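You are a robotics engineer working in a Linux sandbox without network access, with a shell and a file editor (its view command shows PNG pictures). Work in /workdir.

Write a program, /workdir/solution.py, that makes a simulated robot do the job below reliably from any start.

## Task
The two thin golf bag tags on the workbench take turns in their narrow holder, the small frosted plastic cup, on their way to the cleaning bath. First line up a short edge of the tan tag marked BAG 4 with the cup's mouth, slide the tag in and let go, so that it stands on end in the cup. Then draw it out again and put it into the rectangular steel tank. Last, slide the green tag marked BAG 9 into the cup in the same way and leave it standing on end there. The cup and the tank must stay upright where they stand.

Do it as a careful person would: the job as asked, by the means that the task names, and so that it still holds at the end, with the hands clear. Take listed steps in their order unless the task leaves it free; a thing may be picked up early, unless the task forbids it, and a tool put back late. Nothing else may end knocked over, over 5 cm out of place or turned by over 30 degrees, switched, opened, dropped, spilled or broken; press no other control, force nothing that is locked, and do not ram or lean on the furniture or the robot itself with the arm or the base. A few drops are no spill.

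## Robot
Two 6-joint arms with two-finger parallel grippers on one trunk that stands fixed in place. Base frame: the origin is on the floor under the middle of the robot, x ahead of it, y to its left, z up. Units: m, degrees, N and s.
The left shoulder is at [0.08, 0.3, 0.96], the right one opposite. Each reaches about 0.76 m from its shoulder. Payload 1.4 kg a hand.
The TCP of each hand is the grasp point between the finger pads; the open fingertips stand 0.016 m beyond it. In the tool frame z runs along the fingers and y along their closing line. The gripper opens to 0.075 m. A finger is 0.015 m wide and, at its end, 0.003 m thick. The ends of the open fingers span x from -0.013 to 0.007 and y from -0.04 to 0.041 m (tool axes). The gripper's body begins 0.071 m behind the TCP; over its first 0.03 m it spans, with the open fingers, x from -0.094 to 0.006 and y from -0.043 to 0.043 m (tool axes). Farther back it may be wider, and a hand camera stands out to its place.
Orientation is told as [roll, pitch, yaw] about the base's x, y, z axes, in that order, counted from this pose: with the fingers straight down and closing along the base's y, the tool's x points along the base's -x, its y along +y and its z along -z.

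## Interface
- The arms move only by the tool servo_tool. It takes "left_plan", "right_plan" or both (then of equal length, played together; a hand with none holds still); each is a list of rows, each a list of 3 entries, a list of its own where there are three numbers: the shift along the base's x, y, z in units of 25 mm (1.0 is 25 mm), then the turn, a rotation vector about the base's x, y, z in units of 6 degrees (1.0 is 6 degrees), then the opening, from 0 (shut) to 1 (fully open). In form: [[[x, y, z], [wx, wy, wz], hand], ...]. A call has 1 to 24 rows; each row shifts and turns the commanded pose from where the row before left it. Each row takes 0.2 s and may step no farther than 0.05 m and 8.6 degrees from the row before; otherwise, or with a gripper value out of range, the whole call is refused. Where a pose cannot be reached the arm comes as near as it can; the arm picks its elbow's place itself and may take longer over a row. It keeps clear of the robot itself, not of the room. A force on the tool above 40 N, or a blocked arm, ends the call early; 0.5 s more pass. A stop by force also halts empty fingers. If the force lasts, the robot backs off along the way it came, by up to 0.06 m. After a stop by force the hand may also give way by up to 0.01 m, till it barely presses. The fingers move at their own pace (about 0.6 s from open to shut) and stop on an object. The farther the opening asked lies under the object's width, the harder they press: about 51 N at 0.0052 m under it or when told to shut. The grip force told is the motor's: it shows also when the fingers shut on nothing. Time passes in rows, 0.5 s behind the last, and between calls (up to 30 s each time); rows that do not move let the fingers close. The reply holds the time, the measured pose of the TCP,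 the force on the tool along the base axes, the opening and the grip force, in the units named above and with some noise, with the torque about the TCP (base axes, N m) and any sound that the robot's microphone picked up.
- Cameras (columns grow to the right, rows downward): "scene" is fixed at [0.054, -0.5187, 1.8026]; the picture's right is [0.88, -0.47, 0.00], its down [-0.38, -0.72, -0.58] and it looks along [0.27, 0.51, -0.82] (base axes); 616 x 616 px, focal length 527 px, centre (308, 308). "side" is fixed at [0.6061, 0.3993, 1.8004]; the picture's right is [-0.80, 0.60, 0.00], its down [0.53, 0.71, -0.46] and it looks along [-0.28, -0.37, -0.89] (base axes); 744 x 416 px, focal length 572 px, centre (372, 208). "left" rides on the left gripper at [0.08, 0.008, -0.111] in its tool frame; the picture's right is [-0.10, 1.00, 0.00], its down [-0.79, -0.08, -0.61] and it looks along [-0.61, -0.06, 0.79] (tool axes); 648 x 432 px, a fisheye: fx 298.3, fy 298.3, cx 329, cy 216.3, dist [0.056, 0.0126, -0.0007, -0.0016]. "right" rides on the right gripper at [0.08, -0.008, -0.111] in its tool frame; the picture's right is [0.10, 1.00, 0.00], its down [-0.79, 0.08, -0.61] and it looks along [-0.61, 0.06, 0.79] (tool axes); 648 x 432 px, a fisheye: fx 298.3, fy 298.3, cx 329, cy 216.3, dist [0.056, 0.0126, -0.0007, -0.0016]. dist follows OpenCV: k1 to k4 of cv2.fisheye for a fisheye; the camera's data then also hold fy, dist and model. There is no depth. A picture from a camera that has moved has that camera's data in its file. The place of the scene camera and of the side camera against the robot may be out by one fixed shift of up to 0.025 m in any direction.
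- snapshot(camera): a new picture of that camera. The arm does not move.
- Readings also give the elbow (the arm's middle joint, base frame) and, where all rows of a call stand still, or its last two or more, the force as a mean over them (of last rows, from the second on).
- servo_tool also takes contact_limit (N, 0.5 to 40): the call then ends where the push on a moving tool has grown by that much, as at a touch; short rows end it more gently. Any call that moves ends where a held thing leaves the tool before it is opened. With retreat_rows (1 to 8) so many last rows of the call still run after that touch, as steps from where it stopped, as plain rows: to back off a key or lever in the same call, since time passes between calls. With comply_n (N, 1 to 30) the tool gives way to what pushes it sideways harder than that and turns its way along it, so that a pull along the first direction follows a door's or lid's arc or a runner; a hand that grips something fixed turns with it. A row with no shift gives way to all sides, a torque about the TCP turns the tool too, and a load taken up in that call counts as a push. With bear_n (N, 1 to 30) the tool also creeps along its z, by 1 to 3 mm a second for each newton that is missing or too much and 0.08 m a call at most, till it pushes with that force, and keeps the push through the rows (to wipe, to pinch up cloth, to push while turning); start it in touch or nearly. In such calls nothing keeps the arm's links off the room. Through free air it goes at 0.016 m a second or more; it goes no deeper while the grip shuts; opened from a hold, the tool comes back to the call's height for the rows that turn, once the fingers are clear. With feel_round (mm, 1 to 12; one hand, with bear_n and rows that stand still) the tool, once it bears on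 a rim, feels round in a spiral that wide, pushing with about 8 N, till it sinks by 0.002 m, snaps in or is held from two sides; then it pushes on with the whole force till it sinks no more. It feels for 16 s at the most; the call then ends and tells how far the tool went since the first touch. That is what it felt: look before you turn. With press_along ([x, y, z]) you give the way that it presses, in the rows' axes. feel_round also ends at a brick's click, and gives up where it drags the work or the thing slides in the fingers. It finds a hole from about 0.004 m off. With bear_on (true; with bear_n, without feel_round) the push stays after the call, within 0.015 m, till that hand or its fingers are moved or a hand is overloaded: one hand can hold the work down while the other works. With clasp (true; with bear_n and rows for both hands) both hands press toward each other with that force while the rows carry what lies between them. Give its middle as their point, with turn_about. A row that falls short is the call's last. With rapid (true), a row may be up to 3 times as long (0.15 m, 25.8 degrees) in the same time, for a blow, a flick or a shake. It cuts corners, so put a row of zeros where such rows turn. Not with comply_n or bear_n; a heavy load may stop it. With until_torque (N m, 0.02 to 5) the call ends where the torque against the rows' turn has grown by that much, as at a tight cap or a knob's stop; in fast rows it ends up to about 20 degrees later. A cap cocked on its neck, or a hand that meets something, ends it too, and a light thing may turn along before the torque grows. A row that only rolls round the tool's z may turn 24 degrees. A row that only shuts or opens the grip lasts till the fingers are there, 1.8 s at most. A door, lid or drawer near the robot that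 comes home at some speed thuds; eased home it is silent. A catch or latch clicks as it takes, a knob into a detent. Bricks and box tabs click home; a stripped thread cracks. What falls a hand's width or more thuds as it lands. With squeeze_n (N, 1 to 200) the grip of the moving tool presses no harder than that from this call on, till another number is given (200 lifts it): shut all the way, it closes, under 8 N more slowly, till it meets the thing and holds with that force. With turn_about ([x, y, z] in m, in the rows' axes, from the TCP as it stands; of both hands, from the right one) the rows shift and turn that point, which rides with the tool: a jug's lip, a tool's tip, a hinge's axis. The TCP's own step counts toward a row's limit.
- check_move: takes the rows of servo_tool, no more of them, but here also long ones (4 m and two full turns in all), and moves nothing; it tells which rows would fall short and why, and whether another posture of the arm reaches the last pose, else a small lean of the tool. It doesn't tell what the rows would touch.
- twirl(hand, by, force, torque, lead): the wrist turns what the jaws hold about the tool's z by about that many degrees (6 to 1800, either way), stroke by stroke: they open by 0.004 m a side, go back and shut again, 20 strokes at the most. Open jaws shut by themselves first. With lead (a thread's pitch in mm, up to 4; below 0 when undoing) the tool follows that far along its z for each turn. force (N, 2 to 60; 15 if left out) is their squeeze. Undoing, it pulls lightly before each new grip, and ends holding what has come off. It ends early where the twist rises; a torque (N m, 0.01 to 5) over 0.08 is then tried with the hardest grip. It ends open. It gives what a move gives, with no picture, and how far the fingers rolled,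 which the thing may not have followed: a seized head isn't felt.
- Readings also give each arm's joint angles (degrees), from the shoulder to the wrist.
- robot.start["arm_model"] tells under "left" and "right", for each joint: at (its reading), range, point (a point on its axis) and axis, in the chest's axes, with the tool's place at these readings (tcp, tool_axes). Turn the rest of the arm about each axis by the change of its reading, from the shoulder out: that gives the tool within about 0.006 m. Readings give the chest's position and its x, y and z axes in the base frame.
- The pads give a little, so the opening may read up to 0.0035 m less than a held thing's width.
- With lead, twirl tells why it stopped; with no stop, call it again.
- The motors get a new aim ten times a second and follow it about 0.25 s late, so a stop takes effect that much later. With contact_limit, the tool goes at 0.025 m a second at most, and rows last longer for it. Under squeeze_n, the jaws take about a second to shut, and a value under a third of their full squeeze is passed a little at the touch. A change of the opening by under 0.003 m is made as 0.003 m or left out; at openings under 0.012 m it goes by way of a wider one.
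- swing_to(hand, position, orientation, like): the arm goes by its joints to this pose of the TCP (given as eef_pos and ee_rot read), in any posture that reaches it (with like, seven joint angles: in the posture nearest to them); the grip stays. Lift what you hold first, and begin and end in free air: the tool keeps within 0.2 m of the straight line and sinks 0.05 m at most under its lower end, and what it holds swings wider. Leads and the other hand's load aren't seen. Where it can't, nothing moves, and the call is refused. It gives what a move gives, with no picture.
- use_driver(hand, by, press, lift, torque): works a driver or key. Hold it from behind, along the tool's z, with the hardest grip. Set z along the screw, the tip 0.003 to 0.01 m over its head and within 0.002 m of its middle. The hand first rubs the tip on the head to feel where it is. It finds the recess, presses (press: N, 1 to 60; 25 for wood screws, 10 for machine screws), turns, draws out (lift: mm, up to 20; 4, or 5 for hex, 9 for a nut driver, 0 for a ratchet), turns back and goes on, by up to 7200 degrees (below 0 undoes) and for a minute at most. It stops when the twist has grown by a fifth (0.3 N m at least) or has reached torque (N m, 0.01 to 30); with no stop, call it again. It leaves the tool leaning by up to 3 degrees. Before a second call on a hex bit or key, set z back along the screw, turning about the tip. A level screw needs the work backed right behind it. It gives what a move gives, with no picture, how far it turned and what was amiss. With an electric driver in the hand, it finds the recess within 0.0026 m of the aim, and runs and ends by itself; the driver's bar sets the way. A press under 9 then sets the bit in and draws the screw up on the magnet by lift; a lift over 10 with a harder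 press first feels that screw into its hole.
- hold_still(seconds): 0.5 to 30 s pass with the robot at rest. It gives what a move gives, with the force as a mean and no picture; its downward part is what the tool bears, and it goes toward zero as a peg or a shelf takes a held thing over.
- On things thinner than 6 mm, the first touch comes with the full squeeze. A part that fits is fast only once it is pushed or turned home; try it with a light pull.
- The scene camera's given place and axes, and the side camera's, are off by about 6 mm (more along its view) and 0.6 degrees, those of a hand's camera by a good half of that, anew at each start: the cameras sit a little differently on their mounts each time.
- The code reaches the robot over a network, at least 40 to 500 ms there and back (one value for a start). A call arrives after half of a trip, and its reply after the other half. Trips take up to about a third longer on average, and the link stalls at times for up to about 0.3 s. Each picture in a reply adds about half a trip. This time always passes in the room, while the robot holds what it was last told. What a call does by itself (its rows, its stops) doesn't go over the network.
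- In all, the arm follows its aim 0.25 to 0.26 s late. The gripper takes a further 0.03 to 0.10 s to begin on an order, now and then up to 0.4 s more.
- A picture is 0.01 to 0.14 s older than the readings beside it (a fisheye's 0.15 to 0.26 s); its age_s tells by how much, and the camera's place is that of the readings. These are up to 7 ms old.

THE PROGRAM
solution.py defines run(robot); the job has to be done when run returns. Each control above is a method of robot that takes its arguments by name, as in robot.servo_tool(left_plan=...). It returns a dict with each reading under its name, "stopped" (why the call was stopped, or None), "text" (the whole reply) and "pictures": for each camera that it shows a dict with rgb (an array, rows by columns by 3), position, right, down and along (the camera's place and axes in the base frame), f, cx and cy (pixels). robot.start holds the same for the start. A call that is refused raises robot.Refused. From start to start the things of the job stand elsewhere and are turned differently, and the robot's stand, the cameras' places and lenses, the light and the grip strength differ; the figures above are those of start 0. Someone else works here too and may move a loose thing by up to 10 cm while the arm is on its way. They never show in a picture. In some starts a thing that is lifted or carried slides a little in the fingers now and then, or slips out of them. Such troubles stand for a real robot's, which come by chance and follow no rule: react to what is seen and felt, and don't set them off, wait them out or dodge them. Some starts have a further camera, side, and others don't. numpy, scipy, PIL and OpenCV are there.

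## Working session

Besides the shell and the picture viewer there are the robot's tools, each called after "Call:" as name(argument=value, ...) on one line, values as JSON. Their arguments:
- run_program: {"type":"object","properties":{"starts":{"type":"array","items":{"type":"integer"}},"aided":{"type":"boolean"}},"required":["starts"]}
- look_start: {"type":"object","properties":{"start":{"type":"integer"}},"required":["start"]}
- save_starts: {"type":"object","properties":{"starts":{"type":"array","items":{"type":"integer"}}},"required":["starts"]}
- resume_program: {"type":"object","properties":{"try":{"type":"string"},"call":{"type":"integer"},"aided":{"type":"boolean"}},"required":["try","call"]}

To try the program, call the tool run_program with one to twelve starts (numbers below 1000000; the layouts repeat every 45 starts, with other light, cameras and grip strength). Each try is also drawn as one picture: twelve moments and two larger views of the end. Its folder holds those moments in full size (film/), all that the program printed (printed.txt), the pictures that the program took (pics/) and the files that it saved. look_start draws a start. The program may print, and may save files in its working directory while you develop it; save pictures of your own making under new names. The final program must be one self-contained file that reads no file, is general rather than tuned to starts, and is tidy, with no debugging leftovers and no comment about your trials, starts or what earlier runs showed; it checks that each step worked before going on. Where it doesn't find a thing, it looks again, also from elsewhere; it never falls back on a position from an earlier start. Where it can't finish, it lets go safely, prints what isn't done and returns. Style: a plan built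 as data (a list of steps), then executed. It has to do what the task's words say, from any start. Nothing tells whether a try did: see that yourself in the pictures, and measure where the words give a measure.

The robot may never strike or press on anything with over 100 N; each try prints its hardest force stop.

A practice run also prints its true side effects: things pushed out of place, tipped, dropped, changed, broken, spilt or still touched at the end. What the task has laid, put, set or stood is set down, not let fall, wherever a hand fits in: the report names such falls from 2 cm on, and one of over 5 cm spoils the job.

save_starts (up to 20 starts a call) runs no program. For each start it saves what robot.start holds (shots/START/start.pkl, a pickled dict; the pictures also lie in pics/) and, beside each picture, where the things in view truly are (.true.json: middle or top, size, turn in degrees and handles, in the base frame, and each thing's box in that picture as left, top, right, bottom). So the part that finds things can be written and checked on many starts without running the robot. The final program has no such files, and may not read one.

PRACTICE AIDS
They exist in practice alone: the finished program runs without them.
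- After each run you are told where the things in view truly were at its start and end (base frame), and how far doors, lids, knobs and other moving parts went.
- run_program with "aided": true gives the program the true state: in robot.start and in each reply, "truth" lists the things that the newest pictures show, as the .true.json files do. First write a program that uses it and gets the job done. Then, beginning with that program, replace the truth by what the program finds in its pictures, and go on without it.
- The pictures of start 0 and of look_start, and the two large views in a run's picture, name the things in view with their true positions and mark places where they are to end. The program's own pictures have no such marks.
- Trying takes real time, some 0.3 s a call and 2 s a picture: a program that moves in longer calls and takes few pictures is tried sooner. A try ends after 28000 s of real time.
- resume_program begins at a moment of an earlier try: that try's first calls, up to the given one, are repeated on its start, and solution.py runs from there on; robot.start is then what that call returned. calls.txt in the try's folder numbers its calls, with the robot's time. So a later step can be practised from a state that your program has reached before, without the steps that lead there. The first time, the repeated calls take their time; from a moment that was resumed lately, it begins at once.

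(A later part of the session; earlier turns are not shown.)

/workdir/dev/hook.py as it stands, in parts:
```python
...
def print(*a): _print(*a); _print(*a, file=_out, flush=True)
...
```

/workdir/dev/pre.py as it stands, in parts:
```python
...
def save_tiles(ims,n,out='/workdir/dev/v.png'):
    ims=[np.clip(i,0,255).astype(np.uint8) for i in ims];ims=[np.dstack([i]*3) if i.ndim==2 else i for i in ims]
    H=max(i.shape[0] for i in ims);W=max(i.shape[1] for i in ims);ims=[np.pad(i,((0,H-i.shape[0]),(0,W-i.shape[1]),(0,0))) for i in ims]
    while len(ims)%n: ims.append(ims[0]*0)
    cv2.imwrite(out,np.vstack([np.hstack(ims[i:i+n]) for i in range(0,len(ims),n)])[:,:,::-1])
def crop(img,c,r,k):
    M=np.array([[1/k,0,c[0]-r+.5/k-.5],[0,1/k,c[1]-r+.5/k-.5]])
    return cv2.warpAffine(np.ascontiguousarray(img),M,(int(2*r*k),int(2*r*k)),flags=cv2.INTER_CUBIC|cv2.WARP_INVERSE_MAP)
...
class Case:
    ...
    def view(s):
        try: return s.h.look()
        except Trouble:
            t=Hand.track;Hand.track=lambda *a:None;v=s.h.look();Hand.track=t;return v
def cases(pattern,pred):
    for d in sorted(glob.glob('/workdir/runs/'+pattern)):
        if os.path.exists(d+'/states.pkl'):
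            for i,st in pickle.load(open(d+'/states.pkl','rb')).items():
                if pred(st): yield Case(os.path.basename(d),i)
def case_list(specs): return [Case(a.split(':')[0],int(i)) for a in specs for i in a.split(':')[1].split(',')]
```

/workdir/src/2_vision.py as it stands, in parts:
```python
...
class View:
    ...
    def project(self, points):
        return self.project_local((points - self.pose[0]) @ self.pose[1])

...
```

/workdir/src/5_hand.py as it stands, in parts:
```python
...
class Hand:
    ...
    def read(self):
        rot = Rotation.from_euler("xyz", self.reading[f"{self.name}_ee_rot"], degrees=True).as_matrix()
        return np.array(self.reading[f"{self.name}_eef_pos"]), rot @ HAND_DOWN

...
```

```bash
cd /workdir && cat src/7_job.py; cat dev/hook.py dev/ed.py dev/pre.py dev/t30.py dev/t29.py
```

```text
# ---------------------------------------------------------------- the job

HAND_CAMERA_DOUBT = 0.015, 4.0
TANK_PLACES = grid(span(0.02, 0.01), span(0.01, 0.01), [FLOOR])
MOST_FALL = 0.019
MOST_SETBACKS = 12


class Job:
    """The steps of the job. Each one checks its result and raises Trouble if it isn't right."""

    def __init__(self, robot):
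        self.room = Room(robot)
        self.hands = [Hand(robot, self.room, name) for name in SIDES]
        self.hand = None  # the one at work; the other is parked
        self.where = dict.fromkeys((*TAGS, "cup", "tank"), "bench")
        self.room.survey(self.where, robot.start["pictures"])

    @property
    def holder(self):
        return next((hand for hand in self.hands if hand.tag), None)

    def use(self, hand):
        for other in self.hands:
            if other is not hand:
                other.park()
        self.hand = hand
        return hand

    # finding

    def survey(self):
        return self.room.survey([name for name, where in self.where.items() if where == "bench"])

    def require(self, *names):
        """Make sure that it is known roughly where these things are."""
        for name in names:
            if name not in self.room.things and not self.search(name):
                raise Trouble(f"{called(name)} is nowhere to be seen")

    def search(self, name):
        """Look for a thing on the bench with the arms out of the way, then with the hands' cameras."""
        room, last = self.room, (self.hand.pose[0] if self.hand else WORK_AREA[0])
        self.use(None)
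        if name in self.survey():
            return True
        spots = grid(room.front + np.array([0.03, 0.16]), span(0.36, 0.18), [BENCH])
        for spot in sorted(spots, key=lambda spot: norm(spot - last)):
            hand = self.use(self.hands[0] if spot[1] > 0 else self.hands[1])
            hand.travel(plan_look(hand, spot, 0.3))
            view = hand.look()
            found = find(view, name, (spot, (0.16, 0.2)), HAND_CAMERA_DOUBT)
            if found:
                room.things[name] = hand.level(found[0], view)
                return True
        return False

    def locate(self, name, near=None):
        """Measure a thing from free air with the working hand's camera; returns the view."""
        hand, room = self.hand, self.room
        for distance in (0.25, 0.33):
            hand.travel(plan_look(hand, place(room.things[name], HULLS[name].mean(0)), distance, near))
            fresh = name in self.survey()
            view = hand.look()
            found = find(view, name, room.area_of(name), HAND_CAMERA_DOUBT)
            if found:
                room.anchor(name, hand.level(found[0], view), fresh)
                return view
        room.forget(name)
        raise Trouble(f"{called(name)} is not where it was seen")

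    def measure(self, name, off=0.012):
        """Measure a thing again from close by; returns the view."""
        view = self.hand.look()
        found = refit(view, name, self.room.things[name], off)
        if not found:
            raise Trouble(f"{called(name)} is not seen under the hand")
        self.room.things[name] = self.hand.level(found[0], view)
        return view

    def seen_in_cup(self, name, view):
        found = find_tag_in_cup(view, name, self.room.things["cup"])
        if found:
            self.room.things[name] = found[0]
        return bool(found)

    def is_in(self, name, vessel, near=None):
        """Look into the cup or the tank for a tag, from two sides if need be."""
        self.require(vessel)
        hand = self.use(self.hand or self.hands[0 if self.room.things[vessel][0][1] > 0 else 1])
        radial = azimuth(self.room.things[vessel][0] - arm_base(hand.name))
        for rot in (hand_rotation(radial - 30, 0) if near is None else near, hand_rotation(radial + 40, 0)):
            view = self.locate(vessel, rot)
            if vessel == "cup" and self.seen_in_cup(name, view):
                return True
            if vessel == "tank" and tag_share_of_tank(view, self.room.things[vessel]) > 0.2:
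                return True
        return False

    def take_stock(self, name):
        """After trouble: get the hands clear and find out where a tag is."""
        for hand in self.hands:
            hand.withdraw()
        if self.holder:
            return self.where[name]
        was, self.where[name] = self.where[name], "bench"
        self.room.forget(name)
        if name in self.survey():
            return "bench"
        for vessel in {"bench": [], "edges": ["cup"], "cup": ["cup"]}.get(was, ["tank", "cup"]):
            if self.is_in(name, vessel):
                self.where[name] = vessel
                break
        return self.where[name]

    # the steps

    def pick_up(self, name):
        """Get a tag off the bench, held so that it can go deep into the cup."""
        for _ in range(4):
            self.require("cup", "tank")
            if self.holder:
                hand = self.use(self.holder)
                hand.look()
                onward = onward_costs(self.hands, name)
                cost = np.min(insertion_costs(hand, hand.grip) + later_costs(self.hands, name))
                if (CUP_HEIGHT - FLOOR - insertion_depth(hand.grip) < MOST_FALL
                        and cost < min(onward.values()) + 4 * DETOUR_COST):
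                    return
                self.set_down(plan_set_down(hand, onward))
            self.require(name)
            self.pinch(name)
        raise Trouble(f"the {name} tag can't be taken by its end")

    def pinch(self, name):
        room, looked = self.room, []
        while True:
            hand, tag, hold, opening = plan_pinch(self.hands, name, onward_costs(self.hands, name), self.hand)
            self.use(hand).opening = opening
            if hand in looked[-1:] or len(looked) > 2:
                break
            self.locate(name)
            looked.append(hand)
        room.things[name] = tag
        hand.travel(shifted(compose(tag, hold), 0.05 * Z))
        for height, nudges in ((0.018, 1), (0.007, 2), (-0.0025, 0)):
            self.measure(name, 0.025 if height > 0.01 else 0.012)
            hand.move(shifted(compose(room.things[name], hold), height * Z), nudges=nudges)
        hand.set_opening(0)
        if not TAG_WIDTH - 0.004 < hand.width < opening - 0.004:
            raise Trouble(f"the fingers missed the {name} tag")
        self.take(name, "edges")
        hand.shift(0.045 * Z)

    def take(self, name, by):
        self.hand.hold(name, self.room.things[name])
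        self.room.forget(name)
        self.where[name] = by

    def set_down(self, tag):
        hand, name = self.hand, self.hand.tag

        def lowered(height):
            pose = compose(tag, invert(hand.grip))
            return shifted(pose, (height + max(BENCH - place(pose, TIP_CORNERS)[:, 2].min(), 0)) * Z)

        hand.travel(lowered(0.04))
        hand.look()
        hand.move(lowered(0.008), nudges=0)
        hand.move(lowered(-0.003), nudges=0)
        self.room.things[name] = upright(compose(hand.pose, hand.grip))
        self.where[name] = "bench"
        hand.let_go(min(hand.width + 0.014, FULL_OPENING))
        hand.shift(0.05 * Z)

    def insert(self, name):
        """Hang the held tag over the cup's mouth, slide it in and let go."""
        self.require("cup", "tank")
        hand, room = self.use(self.holder), self.room

        def direction():
            costs = insertion_costs(hand, hand.grip) + later_costs(self.hands, name)
            return choose([cheapest(costs, AZIMUTHS)], "reach the cup")[0]

        def over(height, back=0.0):
            return over_cup(hand.grip, room.things["cup"], towards, height, back)

        self.locate("cup", hand_rotation(direction(), 60))
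        towards = direction()
        hand.travel(plan_sighting(hand, towards))
        self.measure("cup", 0.035)
        hand.move(over(0.016, back=0.02), nudges=0)
        for _ in range(4):
            hand.move(over(0.007, back=0.01), nudges=1)
            self.measure("cup")
            if norm(over(0.007, back=0.01)[0] - hand.pose[0]) < 0.004:
                break
        else:
            raise Trouble(f"the {name} tag can't be lined up with the cup")
        hand.move(over(0.006))
        for depth in (0.008, 0.04, insertion_depth(hand.grip)):
            if hand.move(over(-depth), pace=0.008, nudges=1)[2] > 0.005:
                raise Trouble(f"the {name} tag catches on the cup")
        self.where[name] = "cup"
        hand.let_go(PINCH_OPENING)
        hand.shift(0.04 * Z)
        if not self.is_in(name, "cup", hand_rotation(towards, 20)):
            raise Trouble(f"the {name} tag is not seen in the cup")

    def draw(self, name):
        """Take the tag in the cup by its faces and lift it out."""
        room = self.room
        self.require("cup", "tank")
        hand, towards, tilt = plan_draw(self.hands, room.things[name])
        self.use(hand).opening = DRAW_OPENING
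        if not self.is_in(name, "cup", hand_rotation(towards, tilt)):
            raise Trouble(f"the {name} tag is not seen in the cup")
        _, towards, tilt = plan_draw([hand], room.things[name])
        hand.travel(draw_pose(room.things["cup"], towards, tilt, -0.035))
        for depth in (-0.012, -0.006, ENTRY_DEPTH):
            if not self.seen_in_cup(name, self.measure("cup", 0.025 if depth < -0.01 else 0.012)):
                raise Trouble(f"the {name} tag is not seen in the cup")
            cup, tag = room.things["cup"], room.things[name]
            across = heading(towards + 90)
            lean = dot(place(tag, TAG_LENGTH / 2 * X) - cup[0], across) * across
            entry = shifted(draw_pose(cup, towards, tilt, depth), 0.6 * lean)
            miss = hand.move(entry, pace=0.008, nudges=1 if depth > 0 else 2)
        if miss[2] > 0.004:
            raise Trouble("the fingers catch on the cup's mouth")
        hand.set_opening(0.016)
        hand.move(draw_pose(cup, towards, tilt, DRAW_DEPTH), pace=0.005, nudges=1)
        hand.set_opening(0)
        if abs(hand.width - 0.004) > 0.0018:
            raise Trouble(f"the fingers missed the {name} tag")
        room.things[name] = standing_pose(cup[0] + FLOOR * Z, towards + 90)
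        self.take(name, "faces")
        for height in (0.05, 0.11):
            hand.move(shifted(draw_pose(cup, towards, tilt, DRAW_DEPTH), height * Z), nudges=0)

    def lay_flat(self, poses):
        """Stand the tag that hangs from the hand on a floor, and ease it over as far as there is room."""
        hand = self.hand
        if hand.move(shifted(poses[0], 0.03 * Z), nudges=1)[2] > 0.015:
            raise Trouble(f"the {hand.tag} tag catches on something")
        hand.move(shifted(poses[0], -0.002 * Z), pace=0.008, nudges=0)
        hand.let_go(TIPPING[0][2])
        for pose, (_, _, opening) in zip(poses[1:], TIPPING):
            hand.opening = opening
            if norm(hand.move(pose, pace=0.005, nudges=0)) > 0.006:
                break
        hand.rise()

    def put_in_tank(self, name):
        self.require("tank")
        hand, room = self.use(self.holder), self.room

        def plan(near=None):
            return plan_tipping(hand, place(room.things["tank"], TANK_PLACES), near)

        def over_middle(height):
            tag = place(first, hand.grip[0])
            return shifted(first, (room.things["tank"][0] - tag) * [1, 1, 0] + height * Z)

        self.locate("tank", plan()[0][1])
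        first = plan()[0]
        hand.travel(over_middle(0.11))
        hand.move(over_middle(0.08), nudges=0)
        self.measure("tank", 0.024)
        poses = plan(first[1])
        first = poses[0]
        hand.move(over_middle(0.05), nudges=0)
        self.lay_flat(poses)
        self.where[name] = "tank"
        if not self.is_in(name, "tank"):
            raise Trouble(f"the {name} tag is not seen in the tank")

    def finish(self):
        """Put down what is still held, and take both hands out of the way."""
        for hand in self.hands:
            hand.withdraw()
        if self.holder:
            hand = self.use(self.holder)
            if self.where[hand.tag] == "edges":
                self.set_down(plan_set_down(hand, {hand: 0}))
            else:
                poses = plan_tipping(hand, self.room.bare_places())
                hand.travel(shifted(poses[0], 0.06 * Z))
                self.lay_flat(poses)
        self.use(None)


def called(name):
    return f"the {name} tag" if name in TAGS else f"the {name}"


Step = namedtuple("Step", "title action tag starts_from")

PLAN = [
    Step("pick up the tan tag", Job.pick_up, "tan", ("bench", "edges")),
    Step("stand the tan tag in the cup", Job.insert, "tan", ("edges",)),
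    Step("draw the tan tag out of the cup", Job.draw, "tan", ("cup",)),
    Step("put the tan tag into the tank", Job.put_in_tank, "tan", ("faces",)),
    Step("pick up the green tag", Job.pick_up, "green", ("bench", "edges")),
    Step("stand the green tag in the cup", Job.insert, "green", ("edges",)),
]


def step_for(tag, where):
    """The number of the first step that takes a tag on from where it is."""
    own = [number for number, step in enumerate(PLAN) if step.tag == tag]
    return next((number for number in own if where in PLAN[number].starts_from), own[-1] + 1)


def run(robot):
    job = Job(robot)
    number, setbacks, unsure = 0, 0, False
    while number < len(PLAN) and setbacks <= MOST_SETBACKS:
        step = PLAN[number]
        try:
            if unsure:
                number, unsure = step_for(step.tag, job.take_stock(step.tag)), False
            else:
                print(step.title)
                step.action(job, step.tag)
                number += 1
        except (Trouble, robot.Refused) as trouble:
            print(f"  trouble: {trouble}")
            setbacks, unsure = setbacks + 1, True
    for _ in range(3):
        try:
            job.finish()
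            break
        except (Trouble, robot.Refused) as trouble:
            print(f"  trouble: {trouble}")
    print("Not done: " + "; ".join(step.title for step in PLAN[number:]) if number < len(PLAN) else "Done.")


# ---------------------------------------------------------------- dev only
import pickle as _pk, time as _tm, traceback as _tb
np.set_printoptions(precision=1, suppress=True, linewidth=200)
class _Log:
    def __init__(s, robot):
        s.r, s.start, s.Refused, s.log = robot, robot.start, robot.Refused, [("start", {}, robot.start)]
    def __getattr__(s, n):
        f = getattr(s.r, n)
        def g(**k):
            r = f(**k); s.log.append((n, k, r))
            x = [f"{a}: {r[a]}" for a in r if 'reach' in a or 'sound' in a or 'heard' in a]
            if x or r.get("stopped"): _say("  !", r.get("stopped"), x)
            return r
        return g
_out = open("trace.txt", "w"); _print = print
def print(*a): _print(*a); _print(*a, file=_out, flush=True)
def _say(*a): _print(f"[{len(DEV.log) - 1}]", *a, file=_out, flush=True)
def _wrap(owner, name, after):
    f = owner[name] if isinstance(owner, dict) else getattr(owner, name)
    def g(*a, **k):
        r = f(*a, **k); after(r, *a, **k); return r
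    if isinstance(owner, dict): owner[name] = g
    else: setattr(owner, name, g)
def _mm(v): return np.round(1000 * np.asarray(v), 1)
def _at(p): return f"{_mm(p[0])} az {azimuth(np.cross(p[1][:, 1], Z)):.0f} tilt {np.degrees(np.arctan2(p[1][:, 2] @ np.cross(p[1][:, 1], Z), -p[1][2, 2])):.0f}"
_G = globals()
_wrap(Hand, "move", lambda r, h, p, **k: _say("  move", h.name[0], _mm(p[0]), "miss", _mm(h.pose[0] - p[0]), rotvec(h.pose[1] @ p[1].T), "F", h.reading[h.name + "_contact_force"]))
_wrap(Hand, "travel", lambda r, h, p: _say("  travel", h.name[0], _at(p), "slack %.0f" % slack(h.joints_for(p)), "miss", _mm(h.pose[0] - p[0])))
_wrap(Hand, "set_opening", lambda r, h, o: _say("  opening", o, h.width))
_wrap(Hand, "track", lambda r, h, v: _say("  grip", _mm(h.grip[0]), rotvec(h.grip[1] @ END_HOLD[1]), "w", h.width))
_wrap(Hand, "level", lambda r, h, s, v: _say("  level", _mm(r[0]), "yaw %.0f" % azimuth(r[1][:, 0]), "skew", rotvec(h.skew)))
_wrap(Room, "survey", lambda r, room, *a: _say("  survey", {n: tuple(int(x) for x in _mm(room.things[n][0])[:2]) for n in r}))
_wrap(_G, "find", lambda r, v, n, *a: v.dist is not None and _say("  find", n, r and round(float(r[1]), 2)))
_wrap(_G, "find_tag_in_cup", lambda r, v, n, c: _say("  in cup", n, r and (round(float(r[1]), 2), "top", _mm(place(r[0], .042 * X) - c[0]), "facing", int(azimuth(r[0][1][:, 2])))))
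_wrap(_G, "choose", lambda r, o, what: _say("  choose", what, "%.0f" % min(x[0] for x in o), [getattr(x, "name", x) for x in r if np.isscalar(x) or isinstance(x, Hand)]))
_wrap(_G, "tag_share_of_tank", lambda r, v, t: _say("  in tank %.2f" % r))
_wrap(Job, "take_stock", lambda r, j, n: print("  stock", n, r, "at call", len(DEV.log) - 1))
def _shares(name):
    def after(r, v, *a):
        if v.dist is not None and _tb.extract_stack()[-3].name in ("refit", "track"): _say("  ", name, "%.2f" % r[1])
    _wrap(_G, name, after)
for _n in ("fit_cup", "fit_tank", "fit_label"): _shares(_n)
_states = {}
_look = Hand.look
def _looking(h):
    _states[len(DEV.log)] = dict(hand=h.name, skew=h.skew, mount=h.mount, tag=h.tag, grip=h.grip, things=dict(h.room.things),
        reading={k: v for k, v in h.reading.items() if k not in ("pictures", "text")},
        by=[(f.f_code.co_name, f.f_locals.get("name")) for f, _ in _tb.walk_stack(__import__('sys')._getframe(1))][:4])
    return _look(h)
Hand.look = _looking
_run = run
def run(robot):
    global DEV
    DEV = L = _Log(robot); t = _tm.process_time()
    try: _run(L)
    except Exception: print(_tb.format_exc())
    finally:
        _pk.dump(L.log, open("log.pkl", "wb")); _pk.dump(_states, open("states.pkl", "wb")); print("calls", len(L.log) - 1, "cpu", round(_tm.process_time() - t))
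def sub(f,a,b):
    import glob
    f=glob.glob(f'/workdir/src/{f}_*.py')[0] if isinstance(f,int) else f
    s=open(f).read();assert s.count(a)==1,(f,a,s.count(a));open(f,'w').write(s.replace(a,b))
def between(f,a,b,new):
    import glob
    f=glob.glob(f'/workdir/src/{f}_*.py')[0]
    s=open(f).read();i=s.index(a);j=s.index(b,i) if b else len(s);open(f,'w').write(s[:i]+new+s[j:])
import pickle,time,json,glob,sys,os
for f in sorted(glob.glob('/workdir/src/*.py')): exec(compile(open(f).read(),f,'exec'))
np.set_printoptions(precision=3,suppress=True,linewidth=200)
def truth_of(s):
    st=pickle.load(open(f'/workdir/shots/{s}/start.pkl','rb'));T={'other':{}}
    for f in sorted(glob.glob(f'/workdir/shots/{s}/pics/*.true.json')):
        th=json.load(open(f))['things']
        for t in th:
            if t['name']=='bag tag' and 'scene' in f:
                l,tp,r,b=t['box'];im=st['pictures']['scene']['rgb'][max(tp,0):b,max(l,0):r].astype(int)
                g=((im[...,1]>im[...,0]+15)).mean()
                T['green' if g>.05 else 'tan']=(np.array(t['centre']),t['yaw'])
            elif t['name']=='dosing cup': T["cup"]=(np.array(t["top"])-FLOOR*Z,0)
            elif t['name']=='ultrasonic pot': T['tank']=(np.array(t['top']),t['yaw'])
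            elif 'centre' in t and t['name'] not in('bag tag','clear dosing cup','lift-out tank of the ultrasonic bath'): T['other'][t['name']+str(t['centre'][1])]=t
    return st,T
def save_tiles(ims,n,out='/workdir/dev/v.png'):
    ims=[np.clip(i,0,255).astype(np.uint8) for i in ims];ims=[np.dstack([i]*3) if i.ndim==2 else i for i in ims]
    H=max(i.shape[0] for i in ims);W=max(i.shape[1] for i in ims);ims=[np.pad(i,((0,H-i.shape[0]),(0,W-i.shape[1]),(0,0))) for i in ims]
    while len(ims)%n: ims.append(ims[0]*0)
    cv2.imwrite(out,np.vstack([np.hstack(ims[i:i+n]) for i in range(0,len(ims),n)])[:,:,::-1])
def crop(img,c,r,k):
    M=np.array([[1/k,0,c[0]-r+.5/k-.5],[0,1/k,c[1]-r+.5/k-.5]])
    return cv2.warpAffine(np.ascontiguousarray(img),M,(int(2*r*k),int(2*r*k)),flags=cv2.INTER_CUBIC|cv2.WARP_INVERSE_MAP)
def overlay(view,items,k=2,gamma=1):
    im=cv2.resize((255*(view.picture['rgb']/255.)**gamma).astype(np.uint8),None,fx=k,fy=k,interpolation=cv2.INTER_CUBIC)
    for pts,col in items:
        for u in view.project(np.asarray(pts).reshape(-1,3)):
            if abs(u).max()<5000: cv2.circle(im,tuple(((u+.5)*k-.5).round().astype(int)),1,col,-1)
    return im
class Replay:
    """Serves a logged run to the classes, for looking at its pictures."""
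    def __init__(s,run):
        s.log=pickle.load(open(run+'/log.pkl','rb'));s.start=s.log[0][2]
    def hand_view(s,i):
        cam=s.log[i][1]['camera'];h=Hand(s,None,cam)
        h.reading=[r for n,k,r in s.log[:i] if cam+'_eef_pos' in r][-1]
        s.snapshot=lambda camera:s.log[i][2]
        return h,h.look()
def cup_view(run,i):
    rp=Replay(run);h,v=rp.hand_view(i)
    ray=v.pose[1]@unit(np.array([0,-.38,1]));c=v.pose[0]+ray*(BENCH+.05-v.pose[0][2])/ray[2];c[2]=BENCH
    c=np.clip(c,h.pose[0]-.15,h.pose[0]+.15);c[2]=BENCH
    f=find(v,'cup',(c,(.14,.14)),(.015,4))
    return h,v,f and h.level(f[0],v)
class Case:
    """A look of a run, with the program's state at that time."""
    _cache={}
    def __init__(s,run,i):
        if run not in s._cache:
            s._cache.clear();s._cache[run]=[pickle.load(open(f'/workdir/runs/{run}/{f}.pkl','rb')) for f in('log','states')]
        s.log,S=s._cache[run];st=S[i];s.__dict__.update(st);s.name=f'{run}:{i}'
        h=s.h=Hand.__new__(Hand);h.__dict__.update(name=st['hand'],reading=st['reading'],skew=st['skew'],mount=st['mount'],mount_match=1,tag=st['tag'],grip=st['grip'],robot=s,room=None)
        s.truth=s.log[i][2].get('truth');s.i=i
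    def snapshot(s,camera): return s.log[s.i][2]
    def view(s):
        try: return s.h.look()
        except Trouble:
            t=Hand.track;Hand.track=lambda *a:None;v=s.h.look();Hand.track=t;return v
def cases(pattern,pred):
    for d in sorted(glob.glob('/workdir/runs/'+pattern)):
        if os.path.exists(d+'/states.pkl'):
            for i,st in pickle.load(open(d+'/states.pkl','rb')).items():
                if pred(st): yield Case(os.path.basename(d),i)
def case_list(specs): return [Case(a.split(':')[0],int(i)) for a in specs for i in a.split(':')[1].split(',')]
exec(open('dev/pre.py').read())
ims=[]
for c in case_list(sys.argv[1:]):
    v=c.view();e=c.things['cup'];off=.035;p,sh=fit_cup(v,e,[off / 2] * 3 + [0.5 + 70 * off] * 2 + [4.0],off)
    print(c.name,sh,1000*(p[0]-e[0]),rotvec(p[1]@e[1].T),'eye',1000*(v.pose[0]-e[0]))
    o=lambda q:place(q,cup_outline(place(invert(q),v.pose[0])).points)
    im=overlay(v,[(o(e),(255,0,0)),(o(p),(0,0,255))],k=3);x=int(np.clip(3*v.project(e[0]+.09*Z)[0]-400,0,1100))
    ims.append(im[:300,x:x+800])
save_tiles(ims,2)
src=open('dev/t25.py').read().split("if __name__")[0];exec(src)
np.set_printoptions(precision=0)
_c=choose
def choose(o,w):
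    global LAST;LAST=min(x[0] for x in o);return _c(o,w)
for s in range(int(sys.argv[1]),int(sys.argv[2])):
    room,hands,T=world(s);t=time.time();o=f'{s:2d}'
    try:
        on=onward_costs(hands,'tan');h=min(on,key=on.get)
        c=insertion_costs(h,invert(END_HOLD))+later_costs(hands,'tan');tw=AZIMUTHS[c.argmin()]
        room.forget('tan')
        h2,t2,tilt=plan_draw(hands,standing_pose(room.things['cup'][0],tw));o+=f' ins {h.name[0]} {c.min():.0f} draw {h2.name[0]} {LAST:.0f} tilt {tilt}'
        cup=room.things['cup'];h2.tag='tan';h2.grip=compose(invert(draw_pose(cup,t2,tilt,DRAW_DEPTH)),standing_pose(cup[0]+FLOOR*Z,t2+90))
        t1=time.time();P=plan_tipping(h2,place(room.things['tank'],TANK_PLACES))
        gaps=[]
        for p,op in zip(P,[.014]+[x[2] for x in TIPPING]):
            pts,r=arm_spheres(h2.name,h2.joints_for(p),op);gaps.append(room.clearance(pts,r,hollow=True)[0]*1000)
        fall=P[-1][0]-P[0][0]
        o+=f' tip n={len(P)-1} cost {LAST:.0f} gaps {np.array(gaps)} slack {min(slack(h2.joints_for(p)) for p in P):.0f} fall-vs-tank {(azimuth(fall)-azimuth(room.things["tank"][1][:,0])+90)%180-90:.0f} {time.time()-t1:.1f}s'
    except Trouble as e: o+=' '+str(e)
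    print(o,f'{time.time()-t:.1f}s',flush=True)
```

```bash
cd /workdir && ls runs | tail -30; cat dev/t25.py | head -40; for r in runs/011*; do echo == $r; grep -n -A14 "stand the .* tag in the cup" $r/trace.txt | cut -c1-170 | head -64; done
```

```text
004_start0
005_start1
006_start1
007_start1
008_start1
009_start1
010_start1
010_start2
010_start3
010_start6
011_start10
011_start2
011_start6
011_start7
exec(open('dev/pre.py').read())
class Rb: pass
def world(s):
    st,T=truth_of(s);rb=Rb();rb.start=st;room=Room(rb)
    cache=f'/workdir/dev/room{s}.pkl'
    if os.path.exists(cache): room.__dict__.update(pickle.load(open(cache,'rb')))
    else:
        room.survey(['tan','green','cup','tank'],st['pictures'])
        if 'cup' in room.things: room.anchor('cup',(T['cup'][0],np.eye(3)),True)
        room.map_clutter()
        pickle.dump({k:v for k,v in room.__dict__.items() if k!='robot'},open(cache,'wb'))
    for n in T:
        if n!='other' and n not in room.things: room.things[n]=(np.append(T[n][0][:2],BENCH+(.0025 if n in TAGS else 0)),turn(Z,T[n][1]))
    Hand.calibrate=lambda s,p:None
    return room,[Hand(rb,room,n) for n in SIDES],T
if __name__=='__main__':
  for s in range(int(sys.argv[1]),int(sys.argv[2])):
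    room,hands,T=world(s);t=time.time();o=f'{s:2d}'
    re=redraw_costs(hands)
    for h in hands:
        c=insertion_costs(h,pinch_grip(END_LEAN),AZIMUTHS)
        o+=f' | {h.name[0]} ins {c.min():4.0f} +draw {(c+re).min():4.0f}'
        for n in TAGS:
            cs=[pinch_costs(h,both_ends(room.things[n]),tl,n).min() for tl in PINCH_TILTS]
            o+=f' {n[0]} {cs[0]:4.0f}/{min(cs[1:]):4.0f}'
    print(o,f'{time.time()-t:.1f}s',flush=True)
== runs/011_start10
24:stand the tan tag in the cup
25-[16]   choose reach the cup 77 [np.float64(75.0)]
26-[16]   choose look from close by 79 []
27-[18]   travel r [ 395.4  -31.6 1054.6] az 68 tilt 30 slack 20 miss [ 0.6 -0.4 -8.5]
28-[20]   survey {'green': (473, -323), 'cup': (598, -9), 'tank': (451, 131)}
29-[21]    fit_label 1.00
30-[21]   grip [35.3  1.  28.9] [-1.2 -0.6  1.1] w 0.0486
31-[21]   find cup 0.69
32-[21]   level [586.1 -20.8 889.1] yaw 0 skew [-1.2 -0.8 -0. ]
33-[21]   choose reach the cup 78 [np.float64(80.0)]
34-[21]   choose look at the cup's mouth -18 []
35-[22]   travel r [ 518.7  -84.6 1086.3] az 79 tilt 69 slack 26 miss [-0.5 -0.3  3.4]
36-[23]    fit_label 1.00
37-[23]   grip [35.3  1.  28.9] [-0.9 -0.6  1.2] w 0.0486
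38-[23]    fit_cup 0.70
--
135:stand the tan tag in the cup
136-[103]   choose reach the cup 1001 [np.float64(0.0)]
137-[103]   choose look from close by 69 []
138-[105]   travel l [ 507.   175.3 1062.9] az 3 tilt 30 slack 9 miss [-1.9  0.5  2.6]
139-[107]   survey {'green': (478, -319), 'cup': (613, 15), 'tank': (456, 141)}
140-[108]    fit_label 1.00
141-[108]   grip [35.3 -0.3 28.2] [ 1.3 -1.   0. ] w 0.0486
142-[108]   find cup 0.59
143-[108]   level [611.4  16.5 878.7] yaw 1 skew [ 0.1 -2.7 -0. ]
144-[108]   choose reach the cup 443 [np.float64(-75.0)]
145-[108]   choose look at the cup's mouth -18 []
146-[109]   travel l [ 539.    73.4 1075.7] az -74 tilt 69 slack 32 miss [-1.8  0.4  1.6]
147-[110]    fit_label 1.00
148-[110]   grip [35.2 -0.3 28.4] [ 0.4 -0.7 -0.3] w 0.0486
149-[110]    fit_cup 0.90
--
235:Not done: pick up the tan tag; stand the tan tag in the cup; draw the tan tag out of the cup; put the tan tag into the tank; pick up the green tag; stand the green ta
236-calls 135 cpu 65
== runs/011_start2
94:stand the tan tag in the cup
95-[71]   choose reach the cup 2 [np.float64(55.0)]
96-[71]   choose look from close by 33 []
97-[72]   travel r [ 272.5   33.2 1073.1] az 70 tilt 20 slack 8 miss [ 2.2 -0.6  1.4]
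98-[74]   survey {'green': (431, -159), 'cup': (464, 38), 'tank': (487, 222)}
99-[75]    fit_label 1.00
100-[75]   grip [35.   1.1 27.9] [-0.1 -0.7  1.7] w 0.0486
101-[75]   find cup 0.76
102-[75]   level [454.7  34.2 891. ] yaw 1 skew [-2.7 -1.2 -0. ]
103-[75]   choose reach the cup 3 [np.float64(45.0)]
104-[75]   choose look at the cup's mouth -18 []
105-[76]   travel r [ 441.5  -56.8 1087.7] az 46 tilt 69 slack 63 miss [-1.2  1.3  4.2]
106-[77]    fit_label 1.00
107-[77]   grip [35.   1.1 27.9] [-0.3 -0.3  1.6] w 0.0486
108-[77]    fit_cup 0.75
--
239:stand the green tag in the cup
240-[174]   choose reach the cup 0 [np.float64(40.0)]
241-[174]   choose look from close by 33 []
242-[175]   travel r [ 269.8   30.8 1073.1] az 70 tilt 20 slack 9 miss [ 3.6  1.  -4.8]
243-[177]   survey {'cup': (461, 36), 'tank': (484, 218)}
244-[178]    fit_label 1.00
245-[178]   grip [34.9  0.3 27.3] [-0.6  0.1  0.2] w 0.0486
246-[178]   find cup 0.75
247-[178]   level [453.9  34.1 891.8] yaw 2 skew [-2.7 -1.1 -0. ]
248-[178]   choose reach the cup 0 [np.float64(40.0)]
249-[178]   choose look at the cup's mouth -18 []
250-[179]   travel r [ 432.7  -55.3 1087.9] az 39 tilt 70 slack 60 miss [ 0.1 -1.2  1.6]
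251-[180]    fit_label 1.00
252-[180]   grip [34.9  0.3 27.2] [-1.   0.2  0.1] w 0.0486
253-[180]    fit_cup 0.84
== runs/011_start6
67:stand the tan tag in the cup
68-[51]   choose reach the cup 6 [np.float64(70.0)]
69-[51]   choose look from close by 28 []
70-[52]   travel r [ 295.4 -103.9 1072.2] az 62 tilt 20 slack 14 miss [ 1.   2.3 -6.2]
71-[54]   survey {'green': (454, -344), 'cup': (486, -127), 'tank': (487, 68)}
72-[55]    fit_label 1.00
73-[55]   grip [34.7 -0.5 28.5] [-0.1  0.1 -0.8] w 0.0486
74-[55]   find cup 0.73
75-[55]   level [ 484.1 -113.3  890.8] yaw 3 skew [-0.6  1.8 -0. ]
76-[55]   choose reach the cup 8 [np.float64(70.0)]
77-[55]   choose look at the cup's mouth -18 []
78-[56]   travel r [ 510.  -202.5 1087.1] az 70 tilt 70 slack 22 miss [0.2 0.2 3.3]
79-[57]    fit_label 1.00
80-[57]   grip [34.6 -0.5 28.8] [ 0.   0.4 -0.7] w 0.0486
81-[57]    fit_cup 0.69
--
187:stand the green tag in the cup
188-[138]   choose reach the cup 0 [np.float64(20.0)]
189-[138]   choose look from close by 39 []
190-[139]   travel r [ 304.5  -75.5 1072.2] az 51 tilt 20 slack 10 miss [ 2.7 -1.2 -3.3]
191-[141]   survey {'cup': (488, -135), 'tank': (487, 61)}
192-[142]    fit_label 1.00
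193-[142]   grip [35.9  0.7 28.6] [-1.5 -0.3  0.7] w 0.0489
194-[142]   find cup 0.79
195-[142]   level [ 488.6 -113.8  888.3] yaw 7 skew [-1.3  1.4 -0. ]
196-[142]   choose reach the cup 0 [np.float64(25.0)]
197-[142]   choose look at the cup's mouth -18 []
198-[143]   travel r [ 444.2 -194.7 1086. ] az 24 tilt 70 slack 51 miss [1.3 1.  2.6]
199-[144]    fit_label 1.00
200-[144]   grip [35.9  0.7 28.7] [-1.4 -0.3  0.7] w 0.0489
201-[144]    fit_cup 0.95
== runs/011_start7
67:stand the tan tag in the cup
68-[47]   choose reach the cup 16 [np.float64(40.0)]
69-[47]   choose look from close by 38 []
70-[48]   travel r [ 350.7  -12.5 1076.9] az 73 tilt 20 slack 7 miss [ 0.1 -2.4  1. ]
71-[50]   survey {'green': (468, -139), 'cup': (544, 18), 'tank': (376, 281)}
72-[51]    fit_label 1.00
73-[51]   grip [37.2  0.7 28.5] [-0.6 -0.7  0.9] w 0.0486
74-[51]   find cup 0.63
75-[51]   level [536.5  26.9 894.5] yaw -2 skew [-3.5  3.  -0.6]
76-[51]   choose reach the cup 16 [np.float64(40.0)]
77-[51]   choose look at the cup's mouth -18 []
78-[52]   travel r [ 444.7   22.  1093.3] az 40 tilt 69 slack 69 miss [-2.9 -0.3  3.8]
79-[53]    fit_label 1.00
80-[53]   grip [37.1  0.7 28.6] [-0.3 -0.2  1. ] w 0.0486
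81-[53]    fit_cup 0.56
--
87:stand the tan tag in the cup
88-[54]   choose reach the cup 16 [np.float64(40.0)]
89-[54]   choose look from close by 39 []
90-[55]   travel r [ 333.9   76.3 1074.3] az 44 tilt 30 slack 23 miss [-0.1 -0.5  0.6]
91-[57]   survey {'green': (460, -130), 'cup': (536, 27), 'tank': (367, 290)}
92-[58]    fit_label 1.00
93-[58]   grip [37.2  0.7 28.3] [-0.5 -1.1  1. ] w 0.0486
94-[58]   find cup 0.63
95-[58]   level [527.9  28.3 902.7] yaw 1 skew [-5.3  1.8 -0.7]
96-[58]   choose reach the cup 16 [np.float64(40.0)]
97-[58]   choose look at the cup's mouth -18 []
98-[59]   travel r [ 507.2  -60.6 1101.6] az 40 tilt 69 slack 71 miss [-1.9 -0.6  1.6]
99-[60]    fit_label 1.00
100-[60]   grip [37.1  0.7 28.7] [-0.2 -0.3  1. ] w 0.0486
101-[60]    fit_cup 0.46
--
107:stand the tan tag in the cup
108-[61]   choose reach the cup 16 [np.float64(40.0)]
109-[61]   choose look from close by 23 []
110-[62]   travel r [ 324.7   75.5 1082.5] az 45 tilt 30 slack 23 miss [-0.9 -2.2  1.2]
111-[64]   survey {'green': (451, -129), 'cup': (527, 28), 'tank': (359, 291)}
112-[65]    fit_label 1.00
113-[65]   grip [37.3  0.7 28.1] [-0.7 -1.5  0.9] w 0.0486
114-[65]   find cup 0.63
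115-[65]   level [527.9  27.8 903. ] yaw 0 skew [-5.2  1.7 -0.7]
116-[65]   choose reach the cup 16 [np.float64(40.0)]
117-[65]   choose look at the cup's mouth -18 []
118-[66]   travel r [ 507.5  -60.8 1102.1] az 40 tilt 69 slack 71 miss [-2.9 -0.8  2.3]
119-[67]    fit_label 1.00
120-[67]   grip [37.2  0.7 28.6] [-0.5 -0.5  0.9] w 0.0486
121-[67]    fit_cup 0.46
--
127:stand the tan tag in the cup
128-[68]   choose reach the cup 16 [np.float64(40.0)]
129-[68]   choose look from close by 22 []
130-[69]   travel r [ 324.7   75.1 1082.9] az 45 tilt 30 slack 22 miss [-0.8 -1.8  0.4]
131-[71]   survey {'green': (451, -129), 'cup': (527, 27), 'tank': (359, 291)}
132-[72]    fit_label 1.00
133-[72]   grip [37.5  0.7 27.8] [-1.  -2.1  0.8] w 0.0486
134-[72]   find cup 0.63
135-[72]   level [528.8  27.4 903. ] yaw -1 skew [-5.3  1.6 -0.7]
136-[72]   choose reach the cup 16 [np.float64(40.0)]
137-[72]   choose look at the cup's mouth -18 []
138-[73]   travel r [ 509.1  -60.6 1102.2] az 39 tilt 68 slack 71 miss [-3.1  0.3  0.1]
139-[74]    fit_label 1.00
140-[74]   grip [37.1  0.7 28.7] [-0.4 -0.1  0.9] w 0.0486
141-[74]    fit_cup 0.57
--
```

```bash
cd /workdir && cat > dev/t32.py <<'E'
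exec(open('dev/pre.py').read())
ims=[]
for c in case_list(sys.argv[1:]):
    v=c.view();ims.append(v.picture['rgb']);ims.append(np.clip((v.veil-np.percentile(v.veil,5))*3,0,255))
save_tiles(ims,2)
E
python3 dev/t32.py 011_start7:51,53,58
```

```text
(no output)
```

View /workdir/dev/v.png

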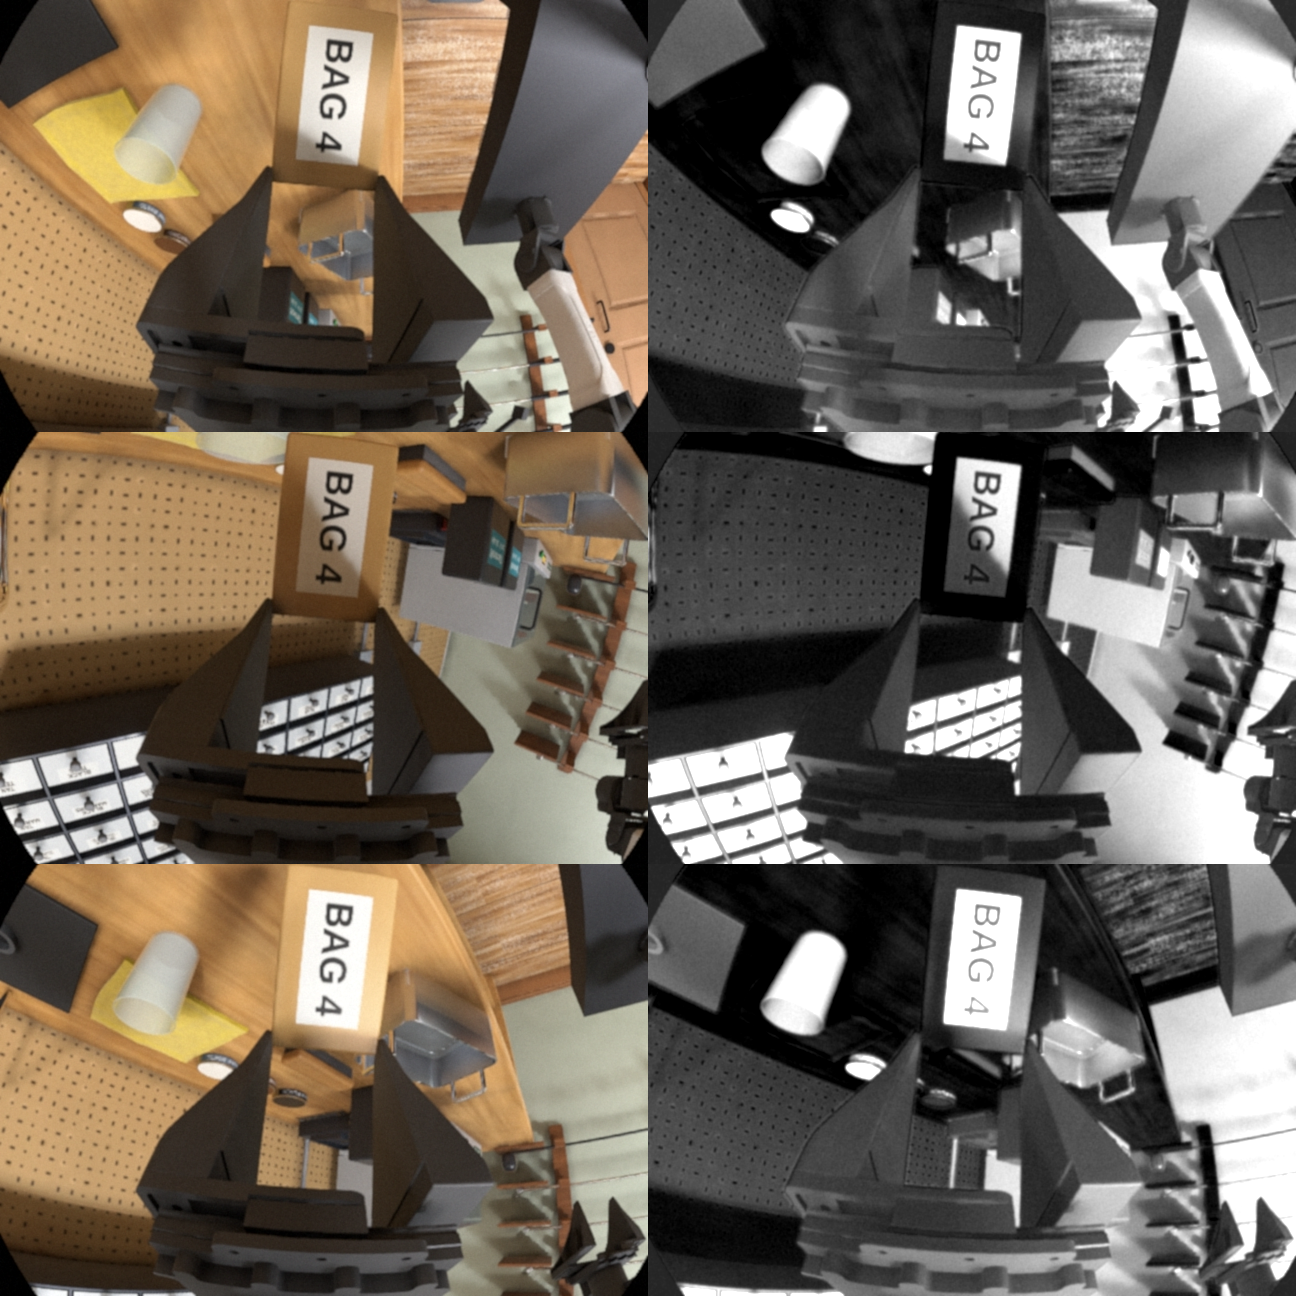

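```bash
cd /workdir && cat > dev/t33.py <<'E'
exec(open('dev/pre.py').read())
ims=[];seen=set()
for c in cases('01[01]*',lambda st:any(b[0] in('measure','locate') and b[1]=='cup' for b in st['by']) and st['tag']):
    key=(c.name.split(':')[0],c.by[0][0],c.tag)
    if key in seen or c.tag!='tan': continue
    seen.add(key)
    v=c.view();e=c.things['cup'];u=v.project(e[0]+.07*Z);u[1]=max(u[1],50)
    print(c.name,c.by[:2])
    ims.append(np.vstack([crop(v.picture['rgb'],u,60,2.5),np.dstack([np.clip((crop(v.veil,u,60,2.5)+40)*1.7,0,255)]*3)]))
save_tiles(ims[:15],5)
E
python3 dev/t33.py
```

```text
011_start10:21 [('locate', 'cup'), ('insert', 'tan')]
011_start10:23 [('measure', 'cup'), ('insert', 'tan')]
011_start2:75 [('locate', 'cup'), ('insert', 'tan')]
011_start2:77 [('measure', 'cup'), ('insert', 'tan')]
011_start6:55 [('locate', 'cup'), ('insert', 'tan')]
011_start6:57 [('measure', 'cup'), ('insert', 'tan')]
011_start7:51 [('locate', 'cup'), ('insert', 'tan')]
011_start7:53 [('measure', 'cup'), ('insert', 'tan')]
```

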